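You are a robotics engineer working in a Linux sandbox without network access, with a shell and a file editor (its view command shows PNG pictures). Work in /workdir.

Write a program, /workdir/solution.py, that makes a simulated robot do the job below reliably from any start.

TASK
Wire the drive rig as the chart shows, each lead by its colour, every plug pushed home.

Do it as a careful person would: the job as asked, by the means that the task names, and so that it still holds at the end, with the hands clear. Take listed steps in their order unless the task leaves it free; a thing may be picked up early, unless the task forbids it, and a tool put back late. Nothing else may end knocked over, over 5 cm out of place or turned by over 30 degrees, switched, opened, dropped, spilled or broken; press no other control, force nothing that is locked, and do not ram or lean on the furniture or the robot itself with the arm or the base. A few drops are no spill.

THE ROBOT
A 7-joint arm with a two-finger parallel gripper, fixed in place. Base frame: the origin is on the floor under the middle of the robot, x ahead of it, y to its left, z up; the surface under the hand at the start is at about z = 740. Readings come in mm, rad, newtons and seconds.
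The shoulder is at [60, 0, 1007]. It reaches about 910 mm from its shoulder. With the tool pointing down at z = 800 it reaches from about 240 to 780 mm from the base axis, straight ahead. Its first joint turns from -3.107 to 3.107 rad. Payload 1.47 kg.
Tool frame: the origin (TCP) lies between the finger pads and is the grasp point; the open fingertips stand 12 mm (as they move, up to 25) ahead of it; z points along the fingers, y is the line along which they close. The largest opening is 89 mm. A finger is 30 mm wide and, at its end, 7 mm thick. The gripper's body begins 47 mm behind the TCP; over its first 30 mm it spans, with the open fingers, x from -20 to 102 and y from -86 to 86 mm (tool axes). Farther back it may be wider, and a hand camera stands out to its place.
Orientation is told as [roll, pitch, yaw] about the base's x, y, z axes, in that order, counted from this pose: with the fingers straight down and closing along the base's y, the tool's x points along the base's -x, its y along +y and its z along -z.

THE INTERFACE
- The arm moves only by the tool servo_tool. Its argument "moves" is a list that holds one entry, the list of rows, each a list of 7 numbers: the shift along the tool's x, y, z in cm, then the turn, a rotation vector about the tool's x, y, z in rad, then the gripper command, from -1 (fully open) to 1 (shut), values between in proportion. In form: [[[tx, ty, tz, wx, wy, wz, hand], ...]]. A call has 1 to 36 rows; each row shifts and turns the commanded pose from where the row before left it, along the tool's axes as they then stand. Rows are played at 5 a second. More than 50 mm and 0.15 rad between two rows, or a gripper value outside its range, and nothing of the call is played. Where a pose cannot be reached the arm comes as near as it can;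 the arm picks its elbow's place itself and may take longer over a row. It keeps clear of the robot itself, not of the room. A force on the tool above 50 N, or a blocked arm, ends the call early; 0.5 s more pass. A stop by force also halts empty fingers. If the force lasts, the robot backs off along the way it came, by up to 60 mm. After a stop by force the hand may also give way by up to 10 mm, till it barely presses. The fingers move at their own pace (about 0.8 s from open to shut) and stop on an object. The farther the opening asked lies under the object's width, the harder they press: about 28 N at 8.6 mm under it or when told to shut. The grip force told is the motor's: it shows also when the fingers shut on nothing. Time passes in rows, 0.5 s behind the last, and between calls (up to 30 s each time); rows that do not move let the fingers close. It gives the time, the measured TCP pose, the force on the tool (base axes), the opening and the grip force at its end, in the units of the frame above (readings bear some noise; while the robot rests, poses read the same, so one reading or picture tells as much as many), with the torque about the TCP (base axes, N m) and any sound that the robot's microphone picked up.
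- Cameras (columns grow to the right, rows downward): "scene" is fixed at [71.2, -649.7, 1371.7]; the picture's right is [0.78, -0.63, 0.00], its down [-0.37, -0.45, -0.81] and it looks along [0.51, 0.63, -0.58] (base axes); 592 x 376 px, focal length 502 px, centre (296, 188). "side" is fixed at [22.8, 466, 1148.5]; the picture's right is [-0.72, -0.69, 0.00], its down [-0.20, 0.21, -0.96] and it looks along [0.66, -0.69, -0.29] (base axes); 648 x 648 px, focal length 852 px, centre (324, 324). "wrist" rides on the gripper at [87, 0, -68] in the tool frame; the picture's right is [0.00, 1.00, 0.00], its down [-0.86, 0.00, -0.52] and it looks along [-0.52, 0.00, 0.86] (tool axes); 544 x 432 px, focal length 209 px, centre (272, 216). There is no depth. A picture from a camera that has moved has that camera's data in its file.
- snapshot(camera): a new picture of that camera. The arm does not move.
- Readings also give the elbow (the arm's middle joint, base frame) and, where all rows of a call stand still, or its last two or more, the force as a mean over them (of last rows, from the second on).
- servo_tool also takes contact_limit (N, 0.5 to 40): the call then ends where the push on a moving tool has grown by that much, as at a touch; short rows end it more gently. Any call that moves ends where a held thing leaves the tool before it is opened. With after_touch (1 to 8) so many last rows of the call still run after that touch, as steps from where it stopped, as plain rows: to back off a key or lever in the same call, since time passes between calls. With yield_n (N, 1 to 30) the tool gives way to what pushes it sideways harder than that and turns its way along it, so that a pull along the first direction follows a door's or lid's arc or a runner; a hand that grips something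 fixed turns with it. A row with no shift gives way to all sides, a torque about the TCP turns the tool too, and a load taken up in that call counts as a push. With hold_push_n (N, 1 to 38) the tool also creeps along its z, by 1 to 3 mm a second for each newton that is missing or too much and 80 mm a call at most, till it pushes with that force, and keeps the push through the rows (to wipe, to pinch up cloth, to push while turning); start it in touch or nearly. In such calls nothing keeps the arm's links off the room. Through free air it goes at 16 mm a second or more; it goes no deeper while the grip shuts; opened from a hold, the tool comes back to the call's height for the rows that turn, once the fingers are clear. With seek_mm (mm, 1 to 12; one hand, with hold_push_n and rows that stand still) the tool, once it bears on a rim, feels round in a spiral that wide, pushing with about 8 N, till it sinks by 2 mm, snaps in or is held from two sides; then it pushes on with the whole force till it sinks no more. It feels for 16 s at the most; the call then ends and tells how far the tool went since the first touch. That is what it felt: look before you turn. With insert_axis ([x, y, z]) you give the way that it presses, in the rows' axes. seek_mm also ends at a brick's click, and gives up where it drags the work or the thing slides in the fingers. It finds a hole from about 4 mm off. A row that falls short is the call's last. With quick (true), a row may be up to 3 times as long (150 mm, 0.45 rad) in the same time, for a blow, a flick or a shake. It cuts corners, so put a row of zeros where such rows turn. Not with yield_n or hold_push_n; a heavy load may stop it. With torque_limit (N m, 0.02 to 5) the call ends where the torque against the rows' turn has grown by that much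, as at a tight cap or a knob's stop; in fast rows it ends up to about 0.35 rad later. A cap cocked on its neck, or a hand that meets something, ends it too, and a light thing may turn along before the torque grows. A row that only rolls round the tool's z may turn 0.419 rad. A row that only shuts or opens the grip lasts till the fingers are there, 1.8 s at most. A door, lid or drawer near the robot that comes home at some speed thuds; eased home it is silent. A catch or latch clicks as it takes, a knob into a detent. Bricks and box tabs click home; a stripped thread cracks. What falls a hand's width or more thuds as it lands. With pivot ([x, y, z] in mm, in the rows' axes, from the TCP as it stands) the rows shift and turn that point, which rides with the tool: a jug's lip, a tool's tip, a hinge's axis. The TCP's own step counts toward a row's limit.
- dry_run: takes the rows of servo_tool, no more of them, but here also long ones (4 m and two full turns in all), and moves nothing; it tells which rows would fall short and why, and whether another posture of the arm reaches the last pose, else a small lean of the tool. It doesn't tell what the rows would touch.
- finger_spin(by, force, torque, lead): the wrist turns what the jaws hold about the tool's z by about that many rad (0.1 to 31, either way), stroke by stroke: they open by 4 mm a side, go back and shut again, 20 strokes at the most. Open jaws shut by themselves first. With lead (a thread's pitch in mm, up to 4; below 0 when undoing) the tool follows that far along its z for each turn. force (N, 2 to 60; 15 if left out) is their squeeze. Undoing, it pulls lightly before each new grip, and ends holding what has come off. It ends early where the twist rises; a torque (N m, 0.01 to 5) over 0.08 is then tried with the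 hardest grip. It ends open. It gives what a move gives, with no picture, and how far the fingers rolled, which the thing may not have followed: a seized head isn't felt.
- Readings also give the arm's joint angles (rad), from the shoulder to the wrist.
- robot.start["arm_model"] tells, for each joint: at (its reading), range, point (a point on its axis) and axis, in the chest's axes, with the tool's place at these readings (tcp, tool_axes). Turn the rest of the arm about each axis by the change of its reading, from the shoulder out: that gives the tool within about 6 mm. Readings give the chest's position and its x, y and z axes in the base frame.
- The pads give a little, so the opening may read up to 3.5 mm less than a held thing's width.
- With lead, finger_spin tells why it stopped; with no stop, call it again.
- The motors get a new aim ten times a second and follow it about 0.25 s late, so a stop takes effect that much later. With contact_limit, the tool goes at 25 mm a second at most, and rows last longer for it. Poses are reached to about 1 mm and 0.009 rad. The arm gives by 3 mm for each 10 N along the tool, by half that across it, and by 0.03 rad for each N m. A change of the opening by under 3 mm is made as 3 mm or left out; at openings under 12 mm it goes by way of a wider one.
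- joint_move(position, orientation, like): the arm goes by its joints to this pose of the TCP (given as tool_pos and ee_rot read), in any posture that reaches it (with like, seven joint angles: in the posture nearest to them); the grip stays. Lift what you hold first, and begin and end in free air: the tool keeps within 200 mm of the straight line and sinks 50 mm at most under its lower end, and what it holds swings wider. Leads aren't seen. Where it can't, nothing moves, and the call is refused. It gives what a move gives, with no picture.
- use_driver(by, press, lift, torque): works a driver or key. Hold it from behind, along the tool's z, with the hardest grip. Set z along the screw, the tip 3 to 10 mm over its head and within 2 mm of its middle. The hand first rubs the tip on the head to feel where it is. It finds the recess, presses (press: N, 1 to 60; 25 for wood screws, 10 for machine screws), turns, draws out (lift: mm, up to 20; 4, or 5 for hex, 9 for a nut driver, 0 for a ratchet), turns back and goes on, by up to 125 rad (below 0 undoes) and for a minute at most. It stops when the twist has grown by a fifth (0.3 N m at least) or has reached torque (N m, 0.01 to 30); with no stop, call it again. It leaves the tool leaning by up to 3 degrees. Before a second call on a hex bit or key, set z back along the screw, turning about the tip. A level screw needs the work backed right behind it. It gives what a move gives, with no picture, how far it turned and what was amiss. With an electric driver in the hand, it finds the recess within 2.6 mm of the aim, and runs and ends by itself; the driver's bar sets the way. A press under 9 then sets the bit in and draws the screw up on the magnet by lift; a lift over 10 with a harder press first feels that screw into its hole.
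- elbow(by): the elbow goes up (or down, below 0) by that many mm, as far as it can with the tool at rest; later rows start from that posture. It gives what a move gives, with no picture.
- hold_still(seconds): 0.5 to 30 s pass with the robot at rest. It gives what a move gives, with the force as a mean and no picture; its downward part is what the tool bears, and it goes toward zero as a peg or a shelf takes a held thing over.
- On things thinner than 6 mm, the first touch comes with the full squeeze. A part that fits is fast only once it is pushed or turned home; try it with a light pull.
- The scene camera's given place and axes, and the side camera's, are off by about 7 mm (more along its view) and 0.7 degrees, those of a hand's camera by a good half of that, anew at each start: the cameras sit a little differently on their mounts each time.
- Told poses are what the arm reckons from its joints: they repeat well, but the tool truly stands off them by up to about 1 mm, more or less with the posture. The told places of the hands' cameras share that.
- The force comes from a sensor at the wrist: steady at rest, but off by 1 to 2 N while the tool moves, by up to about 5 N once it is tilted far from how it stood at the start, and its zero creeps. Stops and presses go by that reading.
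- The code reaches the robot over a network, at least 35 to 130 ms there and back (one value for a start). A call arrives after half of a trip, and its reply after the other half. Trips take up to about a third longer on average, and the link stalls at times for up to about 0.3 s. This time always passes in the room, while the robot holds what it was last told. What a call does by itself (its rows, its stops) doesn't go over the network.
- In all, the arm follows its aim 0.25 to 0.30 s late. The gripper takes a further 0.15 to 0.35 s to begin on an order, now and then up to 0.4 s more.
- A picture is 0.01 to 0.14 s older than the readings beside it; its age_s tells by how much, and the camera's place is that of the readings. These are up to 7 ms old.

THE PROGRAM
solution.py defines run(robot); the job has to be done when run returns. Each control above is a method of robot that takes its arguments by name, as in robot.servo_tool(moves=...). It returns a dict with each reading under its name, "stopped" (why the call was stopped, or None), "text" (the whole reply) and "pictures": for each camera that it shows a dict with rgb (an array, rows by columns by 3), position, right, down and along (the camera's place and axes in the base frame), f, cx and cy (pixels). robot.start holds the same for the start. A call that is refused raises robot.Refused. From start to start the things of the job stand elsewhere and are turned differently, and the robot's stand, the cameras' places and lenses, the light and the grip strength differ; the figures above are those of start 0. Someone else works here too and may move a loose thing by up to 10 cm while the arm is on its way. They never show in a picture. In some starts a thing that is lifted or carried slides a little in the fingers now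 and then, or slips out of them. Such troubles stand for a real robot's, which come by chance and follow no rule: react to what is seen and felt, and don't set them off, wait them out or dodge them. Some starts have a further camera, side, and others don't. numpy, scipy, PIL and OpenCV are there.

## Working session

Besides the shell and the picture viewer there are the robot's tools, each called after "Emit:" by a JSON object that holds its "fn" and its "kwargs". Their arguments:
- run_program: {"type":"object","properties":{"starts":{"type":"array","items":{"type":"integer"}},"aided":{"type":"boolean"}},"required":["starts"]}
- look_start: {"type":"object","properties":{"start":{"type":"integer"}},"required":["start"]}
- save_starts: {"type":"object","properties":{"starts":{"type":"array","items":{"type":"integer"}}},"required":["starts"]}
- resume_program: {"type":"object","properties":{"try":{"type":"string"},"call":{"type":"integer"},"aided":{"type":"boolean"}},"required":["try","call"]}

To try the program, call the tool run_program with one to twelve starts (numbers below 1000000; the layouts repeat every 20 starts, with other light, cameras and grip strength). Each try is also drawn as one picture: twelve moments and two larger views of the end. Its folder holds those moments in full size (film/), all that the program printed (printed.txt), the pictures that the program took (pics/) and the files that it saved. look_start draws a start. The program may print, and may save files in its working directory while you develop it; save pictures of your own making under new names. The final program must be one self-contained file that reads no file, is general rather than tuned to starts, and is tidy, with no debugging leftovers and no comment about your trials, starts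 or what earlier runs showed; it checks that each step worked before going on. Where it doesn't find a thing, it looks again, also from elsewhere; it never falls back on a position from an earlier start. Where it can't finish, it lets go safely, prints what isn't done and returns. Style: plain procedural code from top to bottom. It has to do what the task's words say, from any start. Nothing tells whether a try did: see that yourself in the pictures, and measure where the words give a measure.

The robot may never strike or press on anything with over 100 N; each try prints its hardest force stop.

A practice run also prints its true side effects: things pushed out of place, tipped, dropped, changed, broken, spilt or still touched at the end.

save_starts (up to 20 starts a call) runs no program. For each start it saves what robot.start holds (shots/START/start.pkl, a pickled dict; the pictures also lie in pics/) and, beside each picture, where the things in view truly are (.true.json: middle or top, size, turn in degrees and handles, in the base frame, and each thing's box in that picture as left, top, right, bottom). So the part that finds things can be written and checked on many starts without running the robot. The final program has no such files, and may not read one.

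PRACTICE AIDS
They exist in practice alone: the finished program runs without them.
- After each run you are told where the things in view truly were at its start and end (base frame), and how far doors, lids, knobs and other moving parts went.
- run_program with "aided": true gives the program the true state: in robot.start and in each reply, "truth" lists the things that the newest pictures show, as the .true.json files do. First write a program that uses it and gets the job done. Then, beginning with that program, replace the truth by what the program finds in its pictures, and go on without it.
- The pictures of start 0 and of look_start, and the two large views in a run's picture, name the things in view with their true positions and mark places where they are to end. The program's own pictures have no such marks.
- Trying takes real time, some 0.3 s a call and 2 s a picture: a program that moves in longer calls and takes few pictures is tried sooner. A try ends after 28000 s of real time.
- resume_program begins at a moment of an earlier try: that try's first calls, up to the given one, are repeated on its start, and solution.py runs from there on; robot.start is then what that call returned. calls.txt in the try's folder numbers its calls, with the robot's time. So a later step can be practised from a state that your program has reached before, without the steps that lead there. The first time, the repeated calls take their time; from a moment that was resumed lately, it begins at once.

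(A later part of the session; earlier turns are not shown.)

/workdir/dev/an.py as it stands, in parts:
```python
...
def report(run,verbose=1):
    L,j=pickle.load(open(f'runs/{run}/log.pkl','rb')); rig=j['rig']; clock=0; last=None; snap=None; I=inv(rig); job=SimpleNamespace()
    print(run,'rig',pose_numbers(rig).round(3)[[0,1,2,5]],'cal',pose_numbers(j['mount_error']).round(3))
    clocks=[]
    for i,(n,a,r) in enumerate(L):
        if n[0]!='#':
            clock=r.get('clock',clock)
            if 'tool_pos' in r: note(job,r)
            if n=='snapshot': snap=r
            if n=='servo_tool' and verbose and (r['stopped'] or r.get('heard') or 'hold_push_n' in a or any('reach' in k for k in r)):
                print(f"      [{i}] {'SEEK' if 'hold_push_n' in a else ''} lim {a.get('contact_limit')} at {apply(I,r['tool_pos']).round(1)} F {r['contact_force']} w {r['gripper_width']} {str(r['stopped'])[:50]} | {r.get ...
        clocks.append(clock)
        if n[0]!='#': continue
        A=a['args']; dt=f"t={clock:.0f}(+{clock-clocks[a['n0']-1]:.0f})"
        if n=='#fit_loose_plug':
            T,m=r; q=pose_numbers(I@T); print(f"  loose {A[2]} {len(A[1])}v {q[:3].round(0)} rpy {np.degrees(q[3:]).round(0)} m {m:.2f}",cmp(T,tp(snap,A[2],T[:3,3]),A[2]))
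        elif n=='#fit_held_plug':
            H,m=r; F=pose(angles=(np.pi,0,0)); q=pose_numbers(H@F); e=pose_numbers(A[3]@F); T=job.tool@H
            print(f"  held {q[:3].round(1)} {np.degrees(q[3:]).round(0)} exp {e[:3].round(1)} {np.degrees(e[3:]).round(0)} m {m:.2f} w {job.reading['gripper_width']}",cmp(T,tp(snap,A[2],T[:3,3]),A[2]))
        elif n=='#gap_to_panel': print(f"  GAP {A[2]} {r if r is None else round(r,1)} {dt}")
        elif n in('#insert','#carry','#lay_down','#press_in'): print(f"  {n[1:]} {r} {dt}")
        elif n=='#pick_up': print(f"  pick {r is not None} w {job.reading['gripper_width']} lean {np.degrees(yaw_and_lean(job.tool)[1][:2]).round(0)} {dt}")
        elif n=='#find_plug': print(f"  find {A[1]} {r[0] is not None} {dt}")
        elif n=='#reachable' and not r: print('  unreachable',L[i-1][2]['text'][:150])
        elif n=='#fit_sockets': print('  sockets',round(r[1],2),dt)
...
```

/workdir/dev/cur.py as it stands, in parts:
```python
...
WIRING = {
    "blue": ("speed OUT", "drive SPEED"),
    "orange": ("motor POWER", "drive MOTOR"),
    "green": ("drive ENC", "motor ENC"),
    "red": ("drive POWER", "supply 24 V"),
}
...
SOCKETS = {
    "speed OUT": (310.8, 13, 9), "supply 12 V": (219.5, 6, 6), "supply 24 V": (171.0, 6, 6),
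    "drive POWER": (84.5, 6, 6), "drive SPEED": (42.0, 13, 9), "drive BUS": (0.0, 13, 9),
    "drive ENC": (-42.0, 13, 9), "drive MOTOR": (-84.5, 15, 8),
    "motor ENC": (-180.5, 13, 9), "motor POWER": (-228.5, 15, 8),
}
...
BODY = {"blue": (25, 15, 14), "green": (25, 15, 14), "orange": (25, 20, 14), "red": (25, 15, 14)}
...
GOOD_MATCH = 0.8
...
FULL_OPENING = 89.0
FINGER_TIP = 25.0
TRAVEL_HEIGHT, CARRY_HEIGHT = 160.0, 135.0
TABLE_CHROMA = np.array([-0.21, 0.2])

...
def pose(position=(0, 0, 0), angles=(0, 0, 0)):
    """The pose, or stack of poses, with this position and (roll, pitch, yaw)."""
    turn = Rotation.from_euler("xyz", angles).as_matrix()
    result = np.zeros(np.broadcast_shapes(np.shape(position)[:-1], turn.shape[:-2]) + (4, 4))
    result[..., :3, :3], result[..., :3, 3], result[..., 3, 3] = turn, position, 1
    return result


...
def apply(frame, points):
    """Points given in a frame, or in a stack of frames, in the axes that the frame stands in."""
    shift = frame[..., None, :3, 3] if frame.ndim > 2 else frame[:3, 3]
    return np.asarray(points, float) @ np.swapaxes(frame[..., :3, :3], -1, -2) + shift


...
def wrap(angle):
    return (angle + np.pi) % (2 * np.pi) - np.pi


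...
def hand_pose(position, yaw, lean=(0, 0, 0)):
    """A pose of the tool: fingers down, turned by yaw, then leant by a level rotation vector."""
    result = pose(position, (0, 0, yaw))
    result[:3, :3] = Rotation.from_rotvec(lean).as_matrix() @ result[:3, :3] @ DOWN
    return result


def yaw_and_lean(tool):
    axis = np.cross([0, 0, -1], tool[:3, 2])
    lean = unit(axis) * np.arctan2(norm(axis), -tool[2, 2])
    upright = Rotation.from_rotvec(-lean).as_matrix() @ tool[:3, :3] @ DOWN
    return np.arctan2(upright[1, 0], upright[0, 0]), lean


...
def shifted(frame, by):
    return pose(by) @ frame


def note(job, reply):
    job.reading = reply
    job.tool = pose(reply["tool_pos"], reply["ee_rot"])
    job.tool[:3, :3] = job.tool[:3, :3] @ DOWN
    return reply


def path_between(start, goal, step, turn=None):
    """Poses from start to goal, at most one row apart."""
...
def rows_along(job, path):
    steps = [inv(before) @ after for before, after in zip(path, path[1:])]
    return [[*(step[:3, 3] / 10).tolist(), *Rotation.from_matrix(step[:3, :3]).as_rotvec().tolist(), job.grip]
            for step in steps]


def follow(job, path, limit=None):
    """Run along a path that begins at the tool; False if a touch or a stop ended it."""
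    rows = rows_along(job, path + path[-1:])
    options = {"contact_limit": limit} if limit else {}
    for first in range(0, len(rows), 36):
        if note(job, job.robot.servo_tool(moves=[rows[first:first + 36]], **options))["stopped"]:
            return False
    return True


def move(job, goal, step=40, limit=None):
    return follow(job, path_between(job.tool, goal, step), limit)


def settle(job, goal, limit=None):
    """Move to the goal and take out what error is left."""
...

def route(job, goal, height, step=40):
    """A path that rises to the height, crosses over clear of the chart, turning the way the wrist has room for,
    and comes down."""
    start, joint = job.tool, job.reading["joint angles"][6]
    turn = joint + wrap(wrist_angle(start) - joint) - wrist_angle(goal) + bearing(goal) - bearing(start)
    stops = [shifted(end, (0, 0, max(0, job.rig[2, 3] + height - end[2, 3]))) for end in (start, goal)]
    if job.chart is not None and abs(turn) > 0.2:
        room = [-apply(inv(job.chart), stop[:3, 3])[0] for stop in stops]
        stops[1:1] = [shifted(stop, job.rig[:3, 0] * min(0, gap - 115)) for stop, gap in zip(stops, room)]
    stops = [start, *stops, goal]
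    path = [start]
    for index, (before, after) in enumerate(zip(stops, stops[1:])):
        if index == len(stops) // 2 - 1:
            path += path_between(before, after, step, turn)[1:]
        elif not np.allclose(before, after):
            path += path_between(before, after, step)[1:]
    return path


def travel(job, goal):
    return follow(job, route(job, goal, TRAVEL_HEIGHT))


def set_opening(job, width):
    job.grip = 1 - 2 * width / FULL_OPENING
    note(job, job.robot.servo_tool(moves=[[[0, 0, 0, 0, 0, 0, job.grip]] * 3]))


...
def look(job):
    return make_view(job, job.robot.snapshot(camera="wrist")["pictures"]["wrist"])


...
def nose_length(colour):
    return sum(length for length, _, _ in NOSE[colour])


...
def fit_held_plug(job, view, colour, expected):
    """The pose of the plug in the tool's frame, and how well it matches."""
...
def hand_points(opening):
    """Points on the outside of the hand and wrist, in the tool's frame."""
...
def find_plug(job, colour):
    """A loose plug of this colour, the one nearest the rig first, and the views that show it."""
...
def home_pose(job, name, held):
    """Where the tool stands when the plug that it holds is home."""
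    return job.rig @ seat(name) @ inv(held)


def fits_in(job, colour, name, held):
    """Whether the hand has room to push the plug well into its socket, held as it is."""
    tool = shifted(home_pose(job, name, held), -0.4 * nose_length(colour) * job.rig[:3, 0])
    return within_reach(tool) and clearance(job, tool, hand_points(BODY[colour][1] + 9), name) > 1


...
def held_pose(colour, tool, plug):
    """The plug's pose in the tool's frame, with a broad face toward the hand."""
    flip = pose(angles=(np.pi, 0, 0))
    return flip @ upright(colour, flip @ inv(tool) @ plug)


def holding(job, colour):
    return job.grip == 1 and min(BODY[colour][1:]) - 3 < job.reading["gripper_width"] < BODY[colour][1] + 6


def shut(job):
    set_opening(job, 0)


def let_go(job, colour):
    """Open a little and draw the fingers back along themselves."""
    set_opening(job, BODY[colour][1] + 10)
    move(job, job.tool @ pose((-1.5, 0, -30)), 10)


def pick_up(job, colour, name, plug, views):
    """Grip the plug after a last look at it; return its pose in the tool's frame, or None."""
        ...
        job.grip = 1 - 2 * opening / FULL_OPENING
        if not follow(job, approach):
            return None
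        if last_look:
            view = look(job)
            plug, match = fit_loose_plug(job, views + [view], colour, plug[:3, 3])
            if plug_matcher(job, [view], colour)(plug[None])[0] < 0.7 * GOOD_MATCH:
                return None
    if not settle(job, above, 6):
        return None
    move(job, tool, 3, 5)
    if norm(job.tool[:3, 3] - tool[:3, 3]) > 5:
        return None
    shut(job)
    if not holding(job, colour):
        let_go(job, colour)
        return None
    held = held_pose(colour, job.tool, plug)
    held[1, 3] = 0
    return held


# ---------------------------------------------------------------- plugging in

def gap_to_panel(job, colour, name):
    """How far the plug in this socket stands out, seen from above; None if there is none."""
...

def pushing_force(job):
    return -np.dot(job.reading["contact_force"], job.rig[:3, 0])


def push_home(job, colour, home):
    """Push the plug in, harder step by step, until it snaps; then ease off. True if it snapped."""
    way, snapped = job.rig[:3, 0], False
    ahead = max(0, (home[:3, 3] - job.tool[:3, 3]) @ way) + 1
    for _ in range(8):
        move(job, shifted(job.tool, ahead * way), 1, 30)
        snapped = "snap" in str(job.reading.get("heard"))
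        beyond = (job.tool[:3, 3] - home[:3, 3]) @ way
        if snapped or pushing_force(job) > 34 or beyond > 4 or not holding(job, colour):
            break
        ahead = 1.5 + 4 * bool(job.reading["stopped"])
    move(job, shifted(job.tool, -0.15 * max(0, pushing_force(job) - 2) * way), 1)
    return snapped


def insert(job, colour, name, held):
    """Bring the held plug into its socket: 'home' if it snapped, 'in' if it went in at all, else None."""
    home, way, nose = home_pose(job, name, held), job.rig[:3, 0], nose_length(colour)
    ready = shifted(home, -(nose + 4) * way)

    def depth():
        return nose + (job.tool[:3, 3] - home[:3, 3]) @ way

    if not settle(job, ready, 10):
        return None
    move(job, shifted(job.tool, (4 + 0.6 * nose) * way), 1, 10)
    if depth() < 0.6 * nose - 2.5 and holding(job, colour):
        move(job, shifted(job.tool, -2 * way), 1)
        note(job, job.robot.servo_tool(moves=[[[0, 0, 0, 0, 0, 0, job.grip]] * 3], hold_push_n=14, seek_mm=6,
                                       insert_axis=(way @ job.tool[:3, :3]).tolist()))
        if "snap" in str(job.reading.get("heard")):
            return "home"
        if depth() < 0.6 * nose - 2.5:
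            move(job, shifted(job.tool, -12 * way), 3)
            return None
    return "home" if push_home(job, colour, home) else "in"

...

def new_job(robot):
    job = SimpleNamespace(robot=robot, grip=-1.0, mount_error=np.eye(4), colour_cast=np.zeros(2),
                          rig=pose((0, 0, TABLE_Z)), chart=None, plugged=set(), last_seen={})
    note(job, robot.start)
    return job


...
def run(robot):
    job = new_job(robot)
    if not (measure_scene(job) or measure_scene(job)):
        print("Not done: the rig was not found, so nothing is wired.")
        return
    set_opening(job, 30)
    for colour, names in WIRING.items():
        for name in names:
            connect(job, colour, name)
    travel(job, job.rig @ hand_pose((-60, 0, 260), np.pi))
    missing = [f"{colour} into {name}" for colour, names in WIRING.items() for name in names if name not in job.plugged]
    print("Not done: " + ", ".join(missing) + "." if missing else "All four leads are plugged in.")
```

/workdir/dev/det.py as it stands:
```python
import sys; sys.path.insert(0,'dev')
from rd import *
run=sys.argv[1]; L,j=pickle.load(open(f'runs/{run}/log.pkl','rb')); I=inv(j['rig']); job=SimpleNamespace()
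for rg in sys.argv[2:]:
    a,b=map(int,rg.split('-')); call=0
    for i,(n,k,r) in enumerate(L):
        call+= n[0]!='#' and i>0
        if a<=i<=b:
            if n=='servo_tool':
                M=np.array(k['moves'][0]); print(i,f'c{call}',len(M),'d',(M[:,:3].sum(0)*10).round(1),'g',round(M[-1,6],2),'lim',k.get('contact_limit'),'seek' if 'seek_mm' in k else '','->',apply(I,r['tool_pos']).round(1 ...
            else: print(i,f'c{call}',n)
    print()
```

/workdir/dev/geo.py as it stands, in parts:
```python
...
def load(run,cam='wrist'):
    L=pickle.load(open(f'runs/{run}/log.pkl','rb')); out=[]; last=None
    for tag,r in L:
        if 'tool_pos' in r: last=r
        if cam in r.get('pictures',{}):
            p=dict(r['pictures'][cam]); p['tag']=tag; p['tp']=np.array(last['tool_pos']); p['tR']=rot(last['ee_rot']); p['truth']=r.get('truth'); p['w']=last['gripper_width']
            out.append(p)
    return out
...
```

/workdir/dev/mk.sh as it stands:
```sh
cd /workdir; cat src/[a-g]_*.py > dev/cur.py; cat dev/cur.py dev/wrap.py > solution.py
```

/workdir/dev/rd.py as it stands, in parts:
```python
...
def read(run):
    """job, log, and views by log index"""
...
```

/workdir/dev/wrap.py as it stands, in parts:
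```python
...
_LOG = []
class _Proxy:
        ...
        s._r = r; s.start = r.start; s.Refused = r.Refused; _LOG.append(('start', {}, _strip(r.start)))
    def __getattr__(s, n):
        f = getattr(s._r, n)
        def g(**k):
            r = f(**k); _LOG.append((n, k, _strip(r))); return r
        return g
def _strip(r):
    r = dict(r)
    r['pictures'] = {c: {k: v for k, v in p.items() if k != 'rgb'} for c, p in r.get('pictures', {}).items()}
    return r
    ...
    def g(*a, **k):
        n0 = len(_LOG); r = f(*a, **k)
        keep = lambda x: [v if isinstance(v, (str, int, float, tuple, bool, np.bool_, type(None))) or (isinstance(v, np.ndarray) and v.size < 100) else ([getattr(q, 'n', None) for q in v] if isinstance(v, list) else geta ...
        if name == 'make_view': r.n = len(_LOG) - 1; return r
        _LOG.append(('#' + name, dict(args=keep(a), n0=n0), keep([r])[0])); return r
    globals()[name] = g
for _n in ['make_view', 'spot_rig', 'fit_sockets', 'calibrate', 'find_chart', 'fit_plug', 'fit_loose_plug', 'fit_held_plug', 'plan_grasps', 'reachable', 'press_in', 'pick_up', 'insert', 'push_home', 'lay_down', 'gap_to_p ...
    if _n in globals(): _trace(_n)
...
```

```bash
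cd /workdir && cat > dev/xp.py <<'EOF'
# usage: python3 dev/xp.py RUN experiment.py [nolog] -> solution.py with the job state of RUN
import sys,pickle,numpy as np,subprocess
subprocess.run('cat src/[a-g]_*.py > dev/cur.py',shell=True)
L,j=pickle.load(open(f'runs/{sys.argv[1]}/log.pkl','rb'))
st={k:j[k].tolist() for k in('rig','mount_error','colour_cast','chart','chart_box') if j.get(k) is not None}
pre=f"\n\nSTATE={st!r}\ndef restore(robot,grip=1.0):\n    job=new_job(robot); job.grip=grip\n    for k,v in STATE.items(): setattr(job,k,np.array(v))\n    return job\n"
open('solution.py','w').write(open('dev/cur.py').read()+pre+open(sys.argv[2]).read()+open('dev/wrap.py').read())
EOF
cat > dev/x1.py <<'EOF'
def run(robot):
    job=restore(robot); I=inv(job.rig); way=job.rig[:3,0]
    def rep(tag):
        r=job.reading; print(tag,apply(I,job.tool[:3,3]).round(1),np.degrees(r['ee_rot']).round(1),'F',r['contact_force'],'T',r['torque'],'w',r['gripper_width'],'t',r['clock'],(r['stopped'] or '')[:60],r.get('heard',''))
    def go(d,n,**o):
        rows=[[*(np.array(d)/n@job.rig[:3,:3].T@job.tool[:3,:3]/10).tolist(),0,0,0,1.0]]*n+[[0,0,0,0,0,0,1.0]]*o.pop('rest',0)
        try: note(job,robot.servo_tool(moves=[rows],**o))
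        except Exception as e: print('refused',o,e)
    ready=job.tool.copy(); rep('start')
    for dy,dz in ((1.5,0),(2.5,0),(-1.5,0),(-2.5,0),(0,1.5),(0,2.5),(0,-1.5),(0,-2.5)):
        move(job,shifted(ready,(0,dy,dz)),5); rep(f'at {dy} {dz}')
        go((13,0,0),6,contact_limit=9); rep('   in')
        move(job,shifted(job.tool,(-12,0,0)),5)
    ax=(way@job.tool[:3,:3]).tolist()
    move(job,ready,5); rep('ready')
    go((27,0,0),12,yield_n=1.5); rep('yield push')
    go((0,0,0),3,yield_n=1.5); rep('yield relax')
    go((-30,0,0),10); rep('pull'); settle(job,ready); rep('ready')
    go((10,0,0),4); rep('in')
    go((0,0,0),8,hold_push_n=20,insert_axis=ax,yield_n=1.5); rep('hold+yield')
    go((0,0,0),8,hold_push_n=20,insert_axis=ax); rep('hold')
    go((0,0,0),3,hold_push_n=1,insert_axis=ax); rep('ease')
    go((-30,0,0),10); rep('pull'); settle(job,ready); rep('ready')
    go((27,0,0),12,yield_n=1.5,contact_limit=25); rep('yield push lim')
EOF
python3 dev/xp.py 008_start0 dev/x1.py
```

```text
(no output)
```

Emit:
{"fn": "resume_program", "kwargs": {"try": "008_start0", "call": 74, "aided": true}}

```text
start 0: the program ran to its end; ended at 221 s after 39 calls; force stops 0; side effects: rig blue lead a is still touched; picture: runs/009_start0/film.png
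truly, at the start (base frame, mm): blue rig lead middle [461.0, 9.0, 743.0]; blue plug middle [466.0, -117.0, 747.0], turned -167.0 degrees; blue plug middle [512.0, -106.0, 747.0], turned -167.0 degrees; red rig lead middle [733.0, 15.0, 743.0]; red plug middle [724.0, -108.0, 747.0], turned 165.0 degrees; green rig lead middle [710.0, -355.0, 743.0]; green plug middle [728.0, -227.0, 747.0], turned -34.0 degrees; green plug middle [768.0, -254.0, 747.0], turned -34.0 degrees; orange rig lead middle [504.0, -376.0, 743.0]; orange plug middle [460.0, -266.0, 747.0], turned 23.0 degrees; orange plug middle [505.0, -247.0, 747.0], turned 23.0 degrees
truly, at the end (base frame, mm): blue rig lead middle [456.0, 13.0, 771.0]; blue plug middle [548.0, -133.0, 783.0], turned 90.0 degrees; blue plug middle [548.0, 134.0, 782.0], turned -88.0 degrees; red rig lead middle [733.0, 15.0, 743.0]; red plug middle [724.0, -108.0, 747.0], turned 165.0 degrees; green rig lead middle [710.0, -355.0, 743.0]; green plug middle [728.0, -227.0, 747.0], turned -34.0 degrees; green plug middle [768.0, -254.0, 747.0], turned -34.0 degrees; orange rig lead middle [504.0, -376.0, 743.0]; orange plug middle [460.0, -266.0, 747.0], turned 23.0 degrees; orange plug middle [505.0, -247.0, 747.0], turned 23.0 degrees; wiring chart middle [933.0, -136.0, 873.0], turned -94.0 degrees
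30.3  38.9  61.3] [  -0.7    0.8 -179.6] F [-0.3, 0.4, -0.1] T [-0.04, -0.02, -0.01] w 14.9 t 175.5 stopped in row 6: the force on the tool changed by as much a 
at 0 1.5 [-35.3  41.6  62.9] [  -0.7    1.4 -179.7] F [-0.2, 0.0, -0.5] T [0.01, -0.03, 0.0] w 14.9 t 178.2  
   in [-24.1  41.6  61.2] [  -0.8    0.9 -179.8] F [-3.4, -0.2, -2.6] T [-0.05, 0.18, -0.02] w 14.9 t 180.0  
at 0 2.5 [-34.4  42.3  64.2] [  -0.4    1.1 -179.7] F [0.0, 0.4, -0.3] T [-0.05, 0.0, -0.01] w 14.9 t 182.5  
   in [-23.7  41.8  61.7] [  -0.4    0.6 -179.7] F [-4.2, -0.5, -2.5] T [-0.05, 0.14, -0.03] w 14.9 t 184.4  
at 0 -1.5 [-35.8  42.3  60.3] [  -0.4    1.1 -179.6] F [0.2, 0.3, -0.1] T [-0.03, 0.02, -0.01] w 14.9 t 186.9  
   in [-23.6  42.   61.1] [  -0.3    1.1 -179.7] F [-5.0, 0.1, 4.0] T [-0.05, 0.01, -0.02] w 14.9 t 188.7  
at 0 -2.5 [-35.1  41.7  58.4] [  -0.4    1.3 -179.7] F [0.1, 0.3, -0.4] T [-0.04, 0.01, -0.01] w 14.9 t 191.2  
   in [-28.5  42.3  60.6] [  -0.3    1.2 -179.8] F [-1.4, 0.5, 2.7] T [-0.04, -0.02, 0.0] w 14.9 t 193.0 stopped in row 6: the force on the tool changed by as much a 
ready [-34.4  42.2  62.3] [  -0.7    1.6 -179.8] F [0.0, 0.5, -0.3] T [-0.08, -0.01, -0.01] w 14.9 t 195.7  
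yield push [-16.8  41.8  61.7] [  -0.5    0.2 -179.7] F [-16.1, -0.2, 2.9] T [-0.05, 0.16, -0.03] w 14.9 t 198.8  snap
yield relax [-16.8  41.8  61.7] [-5.000e-01  1.000e-01 -1.797e+02] F [-16.2, -0.2, 3.3] T [-0.05, 0.15, -0.03] w 14.9 t 200.0  
pull [-37.6  42.7  63.5] [  -0.4    1.3 -179.5] F [0.4, 0.1, -0.4] T [-0.02, 0.06, -0.01] w 14.9 t 202.7  pop
ready [-34.9  41.6  61. ] [  -0.8    1.6 -179.5] F [0.1, 0.3, -0.1] T [-0.05, 0.02, 0.0] w 14.9 t 205.8  
in [-26.9  41.4  61.3] [  -0.8    1.4 -179.5] F [-3.8, 0.6, 1.5] T [-0.04, 0.03, 0.0] w 14.9 t 207.2  
hold+yield [-16.6  41.8  61.8] [-7.000e-01  1.000e-01 -1.797e+02] F [-21.2, 1.1, 5.2] T [-0.05, 0.2, 0.01] w 14.9 t 209.5  snap
hold [-16.5  41.8  61.8] [-7.000e-01  1.000e-01 -1.797e+02] F [-21.2, 1.3, 5.3] T [-0.07, 0.19, 0.02] w 14.9 t 211.8  
ease [-16.9  41.9  61.5] [  -0.5    1.1 -179.8] F [0.4, -1.7, -8.5] T [-0.09, 0.16, -0.11] w 14.9 t 213.0  
pull [-46.3  41.6  64.9] [  -0.5    1.1 -179.8] F [0.2, 0.4, -0.1] T [-0.05, 0.01, -0.01] w 14.9 t 215.7  pop
ready [-35.   41.9  61.5] [  -0.3    1.4 -179.8] F [0.1, 0.4, -0.7] T [-0.05, 0.01, 0.0] w 14.9 t 218.0  
yield push lim [-17.   41.9  62.2] [-4.000e-01 -1.000e-01  1.799e+02] F [-16.0, 0.2, 2.9] T [-0.1, 0.18, 0.0] w 14.9 t 221.0  snap
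cpu 1 calls 40 pics 0
```

```bash
cd /workdir; head -12 runs/009_start0/printed.txt; grep -c . runs/009_start0/calls.txt
```

```text
start [-35.   42.1  61.8] [  -0.4    1.3 -179.7] F [0.0, 0.1, -0.3] T [-0.02, 0.0, -0.01] w 15.1 t 159.3  
at 1.5 0 [-35.3  43.4  61.7] [  -0.4    1.3 -179.7] F [0.2, 0.2, -0.3] T [-0.02, 0.03, -0.01] w 15.1 t 160.3  
   in [-24.   42.3  61. ] [  -0.3    0.8 -179.9] F [-3.3, -1.9, -3.2] T [-0.08, 0.14, -0.06] w 15.1 t 162.2  
at 2.5 0 [-35.1  44.5  61.3] [  -0.4    1.3 -179.7] F [0.2, 0.3, -0.1] T [-0.05, 0.03, -0.02] w 15.1 t 164.7  
   in [-30.2  45.   61.2] [  -0.5    0.7 -179.6] F [-0.4, 0.4, -0.2] T [-0.04, 0.01, 0.0] w 15.1 t 166.5 stopped in row 6: the force on the tool changed by as much a 
at -1.5 0 [-34.4  40.2  61.5] [  -0.5    1.4 -179.7] F [0.3, 0.3, -0.4] T [-0.05, 0.05, -0.01] w 15.1 t 169.2  
   in [-30.4  39.8  60.7] [  -0.6    0.8 -179.9] F [-0.5, 0.5, 0.1] T [-0.06, 0.02, -0.01] w 15.1 t 170.9 stopped in row 6: the force on the tool changed by as much a 
at -2.5 0 [-34.5  39.2  61.6] [  -0.2    1.2 -179.4] F [0.0, 0.5, -0.4] T [-0.06, -0.01, -0.01] w 15.1 t 173.7  
   in [-30.3  38.9  61.3] [  -0.7    0.8 -179.6] F [-0.3, 0.4, -0.1] T [-0.04, -0.02, -0.01] w 14.9 t 175.5 stopped in row 6: the force on the tool changed by as much a 
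at 0 1.5 [-35.3  41.6  62.9] [  -0.7    1.4 -179.7] F [-0.2, 0.0, -0.5] T [0.01, -0.03, 0.0] w 14.9 t 178.2  
   in [-24.1  41.6  61.2] [  -0.8    0.9 -179.8] F [-3.4, -0.2, -2.6] T [-0.05, 0.18, -0.02] w 14.9 t 180.0  
at 0 2.5 [-34.4  42.3  64.2] [  -0.4    1.1 -179.7] F [0.0, 0.4, -0.3] T [-0.05, 0.0, -0.01] w 14.9 t 182.5  
113
```

```bash
cd /workdir && ls runs/008_start0/film runs/008_start0/pics | head -100 | tr '\n' ' '; python3 dev/det.py 008_start0 378-392 | cut -c1-250; python3 - <<'EOF'
import pickle
L,j=pickle.load(open('runs/008_start0/log.pkl','rb'))
for i in (383,384): print(L[i][2]['text'][:900]); print()
EOF
```

```text
runs/008_start0/film: 00_0s.png 01_25s.png 02_59s.png 03_103s.png 04_136s.png 05_174s.png 06_224s.png 07_293s.png 08_367s.png 09_478s.png 10_604s.png 11_724s.png  runs/008_start0/pics: 000_scene.json 000_scene.png 000_side.json 000_side.png 000_wrist.json 000_wrist.png 002_wrist.json 002_wrist.png 005_wrist.json 005_wrist.png 007_wrist.json 007_wrist.png 010_wrist.json 010_wrist.png 012_wrist.json 012_wrist.png 015_wrist.json 015_wrist.png 017_wrist.json 017_wrist.png 020_wrist.json 020_wrist.png 022_wrist.json 022_wrist.png 026_wrist.json 026_wrist.png 029_wrist.json 029_wrist.png 031_wrist.json 031_wrist.png 035_wrist.json 035_wrist.png 047_wrist.json 047_wrist.png 069_wrist.json 069_wrist.png 071_wrist.json 071_wrist.png 074_wrist.json 074_wrist.png 076_wrist.json 076_wrist.png 080_wrist.json 080_wrist.png 090_wrist.json 090_wrist.png 106_wrist.json 106_wrist.png 108_wrist.json 108_wrist.png 110_wrist.json 110_wrist.png 112_wrist.json 112_wrist.png 116_wrist.json 116_wrist.png 126_wrist.json 126_wrist.png 145_wrist.json 145_wrist.png 160_wrist.json 160_wrist.png 162_wrist.json 162_wrist.png 165_wrist.json 165_wrist.png 167_wrist.json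 167_wrist.png 170_wrist.json 170_wrist.png 181_wrist.json 181_wrist.png 193_wrist.json 193_wrist.png 195_wrist.json 195_wrist.png 197_wrist.json 197_wrist.png 199_wrist.json 199_wrist.png 203_wrist.json 203_wrist.png 213_wrist.json 213_wrist.png 227_wrist.json 378 c266 4 d [ 3.1 -0.6 25. ] g 0.44 lim 6  -> [144.2 133.1  48. ] [  2.2  -5.1 108.1] F [-0.5, 0.3, 0.1] w 24.8 t 603.7  
379 c267 8 d [-0.5  0.1 20.2] g 0.44 lim 5  -> [142.3 135.4  27.7] [  2.2  -5.1 108.1] F [-0.8, 0.5, -0.2] w 24.8 t 605.9  
380 c268 3 d [0. 0. 0.] g 1.0 lim None  -> [142.4 135.2  28. ] [  2.2  -5.  108.1] F [-0.6, 0.5, 0.5] w 15.1 t 607.6  
381 c268 #pick_up
382 c269 5 d [  0.   0. -20.] g 1.0 lim 8  -> [143.8 133.8  47.5] [  2.2  -5.1 108.1] F [-0.3, 0.2, -0.3] w 15.1 t 609.2  
383 c270 35 d [-173.8   87.6  -30.9] g 1.0 lim 8  -> [  1.7 164.4 135.6] [ -0.9  -0.8 161.5] F [3.1, 3.1, -1.7] w 15.1 t 619.7 stopped in row 25: the force on the tool changed by as much as was asked; t 
384 c271 20 d [-54.    2.9  49.1] g 1.0 lim 14  -> [-18.  168.3 173.2] [ -0.9   0.  169.4] F [-0.5, 0.3, -0.2] w 15.1 t 623.1 stopped in row 8: the force on the tool changed by as much as was asked; th 
385 c271 #carry
386 c272 17 d [-67.    4.7 116.3] g 1.0 lim 8  -> [-85.3 171.7  55.9] [   0.1   -0.3 -179.9] F [-0.5, 0.4, -0.1] w 15.1 t 630.2  
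387 c272 #carry
388 c273 11 d [ 0.1  0.7 29. ] g 1.0 lim 4  -> [-85.3 170.8  27.5] [  -0.3    0.1 -179.9] F [-0.7, 0.2, 0.1] w 15.1 t 633.2 stopped in row 11: the force on the tool changed by as much as was asked; t 
389 c274 3 d [0. 0. 0.] g 0.44 lim None  -> [-85.3 170.8  27.5] [  -0.3    0.1 -179.9] F [-0.5, 0.2, -0.1] w 25.1 t 634.9  
390 c275 5 d [ -1.5  -0.  -30. ] g 0.44 lim None  -> [-87.  170.6  57.2] [  -0.3    0.1 -179.9] F [-0.2, 0.5, -0.1] w 25.1 t 636.5  
391 c275 #lay_down
392 c276 6 d [ -17.8   39.9 -143. ] g 0.44 lim None  -> [-105.   130.5  200.5] [   0.     0.1 -179.9] F [-0.5, 0.4, -0.2] w 25.1 t 638.4  

clock: 619.7
tool_pos: [561.2, -10.7, 876.3]
ee_rot: [-0.016, -0.014, 2.819]
contact_force: [3.1, 3.1, -1.7]
torque: [-0.06, -0.22, -0.11]
gripper_width: 15.1
grip_force: 27.9
joint angles: [0.225, 0.223, -0.265, 2.046, 0.099, 0.892, 0.225]
elbow: [174.0, 12.1, 1282.1]
joints allow a turn about the tool's z of: [2.967, -3.316]
chest position: [0.2, 0.1, 1006.9]
chest axes: [[1.0, 0.0, -0.0001], [0.0, 1.0, -0.0001], [0.0001, 0.0001, 1.0]]
stopped in row 25: the force on the tool changed by as much as was asked; the commanded pose now lies on the row's line, as far along as the tool got

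clock: 623.1
tool_pos: [541.5, -6.7, 913.9]
ee_rot: [-0.015, 0.0, 2.956]
contact_force: [-0.5, 0.3, -0.2]
torque: [-0.08, -0.08, -0.01]
gripper_width: 15.1
grip_force: 27.9
joint angles: [0.23, 0.098, -0.257, 2.087, 0.049, 0.956, 0.133]
elbow: [140.2, 5.0, 1293.8]
joints allow a turn about the tool's z of: [2.967, -3.142]
chest position: [0.1, 0.0, 1006.9]
chest axes: [[1.0, 0.0, 0.0], [0.0, 1.0, 0.0], [0.0, 0.0, 1.0]]
stopped in row 8: the force on the tool changed by as much as was asked; the commanded pose now lies on the row's line, as far along as the tool got
```

View /workdir/runs/008_start0/film.png

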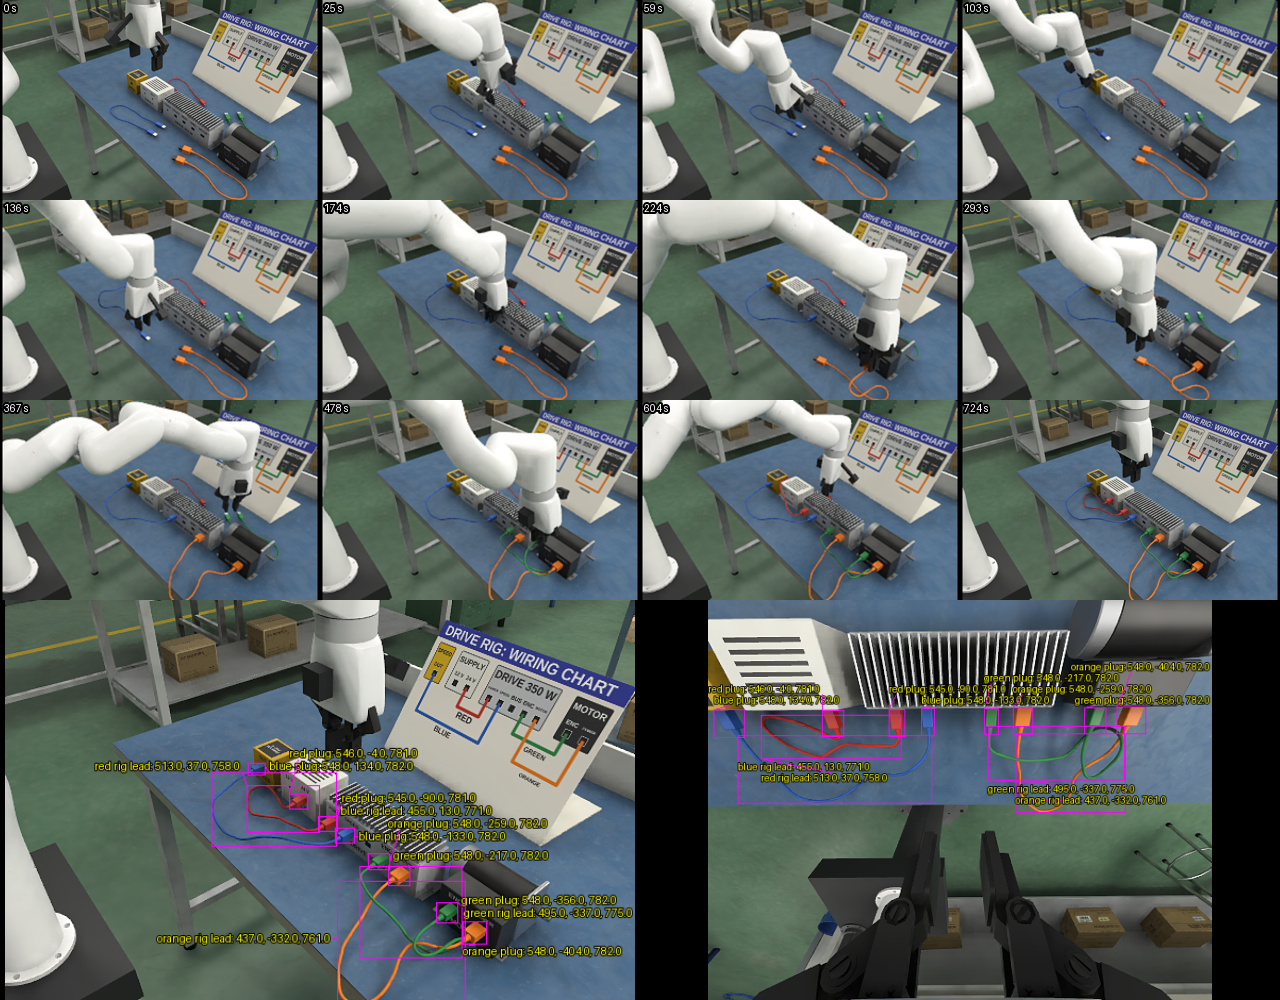

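```bash
cd /workdir && python3 - <<'EOF'
import re
p='src/b_move.py'; s=open(p).read()
a=s.index('def follow('); b=s.index('def route(')
s=s[:a]+'''def heard(job, sound):
    return sound in str(job.reading.get("heard"))


def follow(job, path, limit=None):
    """Run along a path that begins at the tool; False if a touch or a stop ended it."""
    rows = rows_along(job, path + path[-1:])
    options = {"contact_limit": limit} if limit else {}
    for first in range(0, len(rows), 36):
        note(job, job.robot.servo_tool(moves=[rows[first:first + 36]], **options))
        if heard(job, "pop"):  # some plug has come loose
            job.snapped.clear()
        if job.reading["stopped"]:
            return False
    return True


def move(job, goal, step=40, limit=None):
    return follow(job, path_between(job.tool, goal, step), limit)


def glide(job, start, goal, step, limit):
    """Take out what error is left at the start, then go straight on to the goal."""
    return follow(job, path_between(job.tool, start, 10)[:-1] + path_between(start, goal, step), limit)


'''+s[b:]
s=s.replace("moves=[[[0, 0, 0, 0, 0, 0, job.grip]] * 3]","moves=[[[0, 0, 0, 0, 0, 0, job.grip]] * 2]")
open(p,'w').write(s)

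p='src/f_grasp.py'; s=open(p).read()
s=s.replace('''    if not settle(job, above, 6):
        return None
    move(job, tool, 3, 5)
''','''    if not move(job, above, 10, 6):
        return None
    glide(job, above, tool, 4, 5)
''')
s=s.replace('''    held = held_pose(colour, job.tool, plug)
    held[1, 3] = 0
''','''    held = held_pose(colour, job.tool, plug)
    slack = BODY[colour][1] - job.reading["gripper_width"]
    if abs(slack) < 0.4 if abs(held[1, 2]) > 0.7 else slack > 0.5:  # the fingers are on its other two faces
        held = held_pose(colour, job.tool, plug @ pose(angles=(np.pi / 2, 0, 0)))
    held[1, 3] = 0
''')
s=s.replace("move(job, job.tool @ pose((-1.5, 0, -30)), 10)","move(job, job.tool @ pose((-1.5, 0, -30)), 15)")
open(p,'w').write(s)

p='src/g_job.py'; s=open(p).read()
a=s.index('def pushing_force('); b=s.index('def new_job(')
s=s[:a]+'''def pushing_force(job):
    return -np.dot(job.reading["contact_force"], job.rig[:3, 0])


def push(job, name, distance):
    """Push the held plug along its socket, or pull it, giving way to the sides."""
    path = path_between(job.tool, shifted(job.tool, distance * job.rig[:3, 0]), 2.5)
    note(job, job.robot.servo_tool(moves=[rows_along(job, path)], yield_n=1.5, contact_limit=32))
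    if heard(job, "snap"):
        job.snapped.add(name)


def push_home(job, colour, name, home):
    """Push the plug in, harder step by step, until it snaps; then ease off."""
    for step in range(6):
        left = (home[:3, 3] - job.tool[:3, 3]) @ job.rig[:3, 0]
        if name in job.snapped or pushing_force(job) > 33 or left < -5 or not holding(job, colour):
            break
        push(job, name, 4 if step and pushing_force(job) > 10 else max(left, 0) + 9)
    for _ in range(2):
        if pushing_force(job) > 4:
            push(job, name, -ARM_GIVE * pushing_force(job))


def insert(job, colour, name, held):
    """Bring the held plug into its socket and push it home; False if it doesn't enter."""
    home, way, nose = home_pose(job, name, held), job.rig[:3, 0], nose_length(colour)

    def at_depth(depth):
        return shifted(home, (depth - nose) * way)

    def depth():
        return nose + (job.tool[:3, 3] - home[:3, 3]) @ way

    if not (move(job, at_depth(-12), 10, 10) and move(job, at_depth(-5), 4, 10)):
        return False
    if not glide(job, at_depth(-4), at_depth(9), 2, 9) and depth() < 5 and holding(job, colour):
        rim = depth()
        note(job, job.robot.servo_tool(moves=[[[0, 0, 0, 0, 0, 0, job.grip]] * 3], hold_push_n=12, seek_mm=6,
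                                       insert_axis=(way @ job.tool[:3, :3]).tolist()))
        if depth() < max(rim + 2, 2.5):
            move(job, shifted(job.tool, -18 * way), 5)
            return False
    if heard(job, "snap"):
        job.snapped.add(name)
    push_home(job, colour, name, home)
    return holding(job, colour)


def carry(job, colour, goal):
    """Carry the held plug over whatever is in the way; where its cord catches, go on higher up."""
    behind = max(apply(inv(job.rig), frame[:3, 3])[0] for frame in (job.tool, goal)) > -35
    for height, limit in ((CARRY_HEIGHT if behind else 95, 7), (175, 9), (200, 10), (150, 12), (215, 14)):
        if follow(job, route(job, goal, height, 10), limit) or not holding(job, colour):
            break
    return holding(job, colour) and norm(job.tool[:3, 3] - goal[:3, 3]) < 10


def lay_down(job, colour, name, held):
    """Put the held plug down in front of its socket, as flat as the hand allows."""
    roll = np.arctan2(held[2, 1], -held[2, 2])
    tool = job.rig @ pose((-90, SOCKETS[name][0], 7), (np.clip(roll, -0.85, 0.85) - roll, 0, 0)) @ inv(held)
    lowest = apply(tool, hand_points(BODY[colour][1] + 10))[:, 2].min()
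    tool = shifted(tool, (0, 0, max(0, job.rig[2, 3] + 1 - lowest)))
    if carry(job, colour, shifted(tool, (0, 0, 30))):
        move(job, tool, 4, 4)
    job.last_seen[colour] = job.tool[:3, 3]
    let_go(job, colour)


def deliver(job, colour, name, held):
    """Take the held plug to its socket and plug it in; failing that, lay it down for a better grip."""
    for _ in range(2):
        before = shifted(home_pose(job, name, held), -(nose_length(colour) + 24) * job.rig[:3, 0] + [0, 0, 25])
        if not fits_in(job, colour, name, held) or not carry(job, colour, before):
            break
        held, match = fit_held_plug(job, look(job), colour, held)
        if match < 0.75 * GOOD_MATCH or not fits_in(job, colour, name, held):
            break
        if insert(job, colour, name, held):
            job.plugged.add(name)
            return let_go(job, colour)
    if holding(job, colour):
        lay_down(job, colour, name, held)
    else:
        job.last_seen[colour] = job.tool[:3, 3]


def fetch(job, colour, name):
    """One go at bringing a loose plug into this socket."""
    plug, views = find_plug(job, colour)
    held = None if plug is None else pick_up(job, colour, name, plug, views)
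    if held is not None:
        move(job, job.tool @ pose((0, 0, -20)), 5, 8)
        deliver(job, colour, name, held)


def press_in(job, colour, name, gap):
    """Grip a plug that stands out of its socket by this gap and push it home; if it won't snap, plug it in anew."""
    held = pose((7, 0, 16), (np.pi, 0, 0))
    home = home_pose(job, name, held)
    tool = shifted(home, -gap * job.rig[:3, 0])
    set_opening(job, BODY[colour][1] + 10)
    if travel(job, shifted(tool, (0, 0, 40))) and move(job, tool, 4, 6):
        shut(job)
        push_home(job, colour, name, home)
    if name in job.snapped or not holding(job, colour):
        return let_go(job, colour)
    push(job, name, -nose_length(colour) - 12)
    job.plugged.discard(name)
    deliver(job, colour, name, held)


def connect(job, colour, name):
    """Work on one socket until its plug has snapped home and is seen there; True if it was so from the first."""
    for attempt in range(8):
        gap = gap_to_panel(job, colour, name) if name in job.plugged else None
        if gap is not None and gap < 3.5 and name in job.snapped:
            return attempt == 0
        job.snapped.discard(name)
        if gap is None:
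            job.plugged.discard(name)
            fetch(job, colour, name)
        else:
            press_in(job, colour, name, gap)
    return False


'''+s[b:]
s=s.replace("plugged=set(), last_seen={}","plugged=set(), snapped=set(), last_seen={}")
a=s.index('    for colour, names in WIRING.items():\n        for name in names:\n            connect')
s=s[:a]+'''    ends = [(colour, name) for colour, names in WIRING.items() for name in names]
    for _ in range(3):
        if all([connect(job, colour, name) for colour, name in ends]):
            break
    travel(job, job.rig @ hand_pose((-60, 0, 260), np.pi))
    missing = [f"{colour} into {name}" for colour, name in ends if name not in job.snapped]
    print("Not done: " + ", ".join(missing) + "." if missing else "All four leads are plugged in.")
'''
open(p,'w').write(s)
p='src/a_head.py'; s=open(p).read()
s=s.replace("FINGER_TIP = 25.0\n","FINGER_TIP = 25.0\nARM_GIVE = 0.5  # mm for each newton of a level push\n")
open(p,'w').write(s)
p='dev/wrap.py'; s=open(p).read()
s=s.replace("'gap_to_panel',","'gap_to_panel', 'deliver', 'connect',")
s=s.replace("    def __getattr__(s, n):\n        f = getattr(s._r, n)\n        def g(**k):\n","    def __getattr__(s, n):\n        f = getattr(s._r, n)\n        def g(**k):\n            if _LOG and _CLOCK() > 1100: raise RuntimeError('time cap')\n")
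s=s.replace("def _strip(r):","def _CLOCK():\n    return next(l[2]['clock'] for l in _LOG[::-1] if l[0][0] != '#' and 'clock' in l[2])\ndef _strip(r):")
open(p,'w').write(s)
EOF
sh dev/mk.sh; python3 - <<'EOF'
import sys; sys.path.insert(0,'/workdir/dev')
from cur import *
np.set_printoptions(suppress=True,precision=2)
# lay-down roll sign check
for r in (0.3,1.5,-1.5):
    held=pose((5,0,19),(np.pi+r,0,0))
    roll=np.arctan2(held[2,1],-held[2,2])
    tool=pose((0,0,7),(np.clip(roll,-.85,.85)-roll,0,0))@inv(held)
    print(r,roll,yaw_and_lean(tool),apply(tool,hand_points(25))[:,2].min())
EOF
```

```text
0.3 -0.2999999999999997 (np.float64(3.141592653589793), array([-0.3,  0. , -0. ])) -4.494662964649752
1.5 -1.4999999999999998 (np.float64(3.141592653589793), array([-0.85,  0.  , -0.  ])) -11.609866775545601
-1.5 1.5 (np.float64(3.141592653589793), array([0.85, 0.  , 0.  ])) -11.609866775545594
```

```bash
cd /workdir && sed -i "s/elif n in('#insert','#carry','#lay_down','#press_in')/elif n in('#insert','#lay_down','#press_in') or n=='#carry' and not r/" dev/an.py
```

```text
(no output)
```

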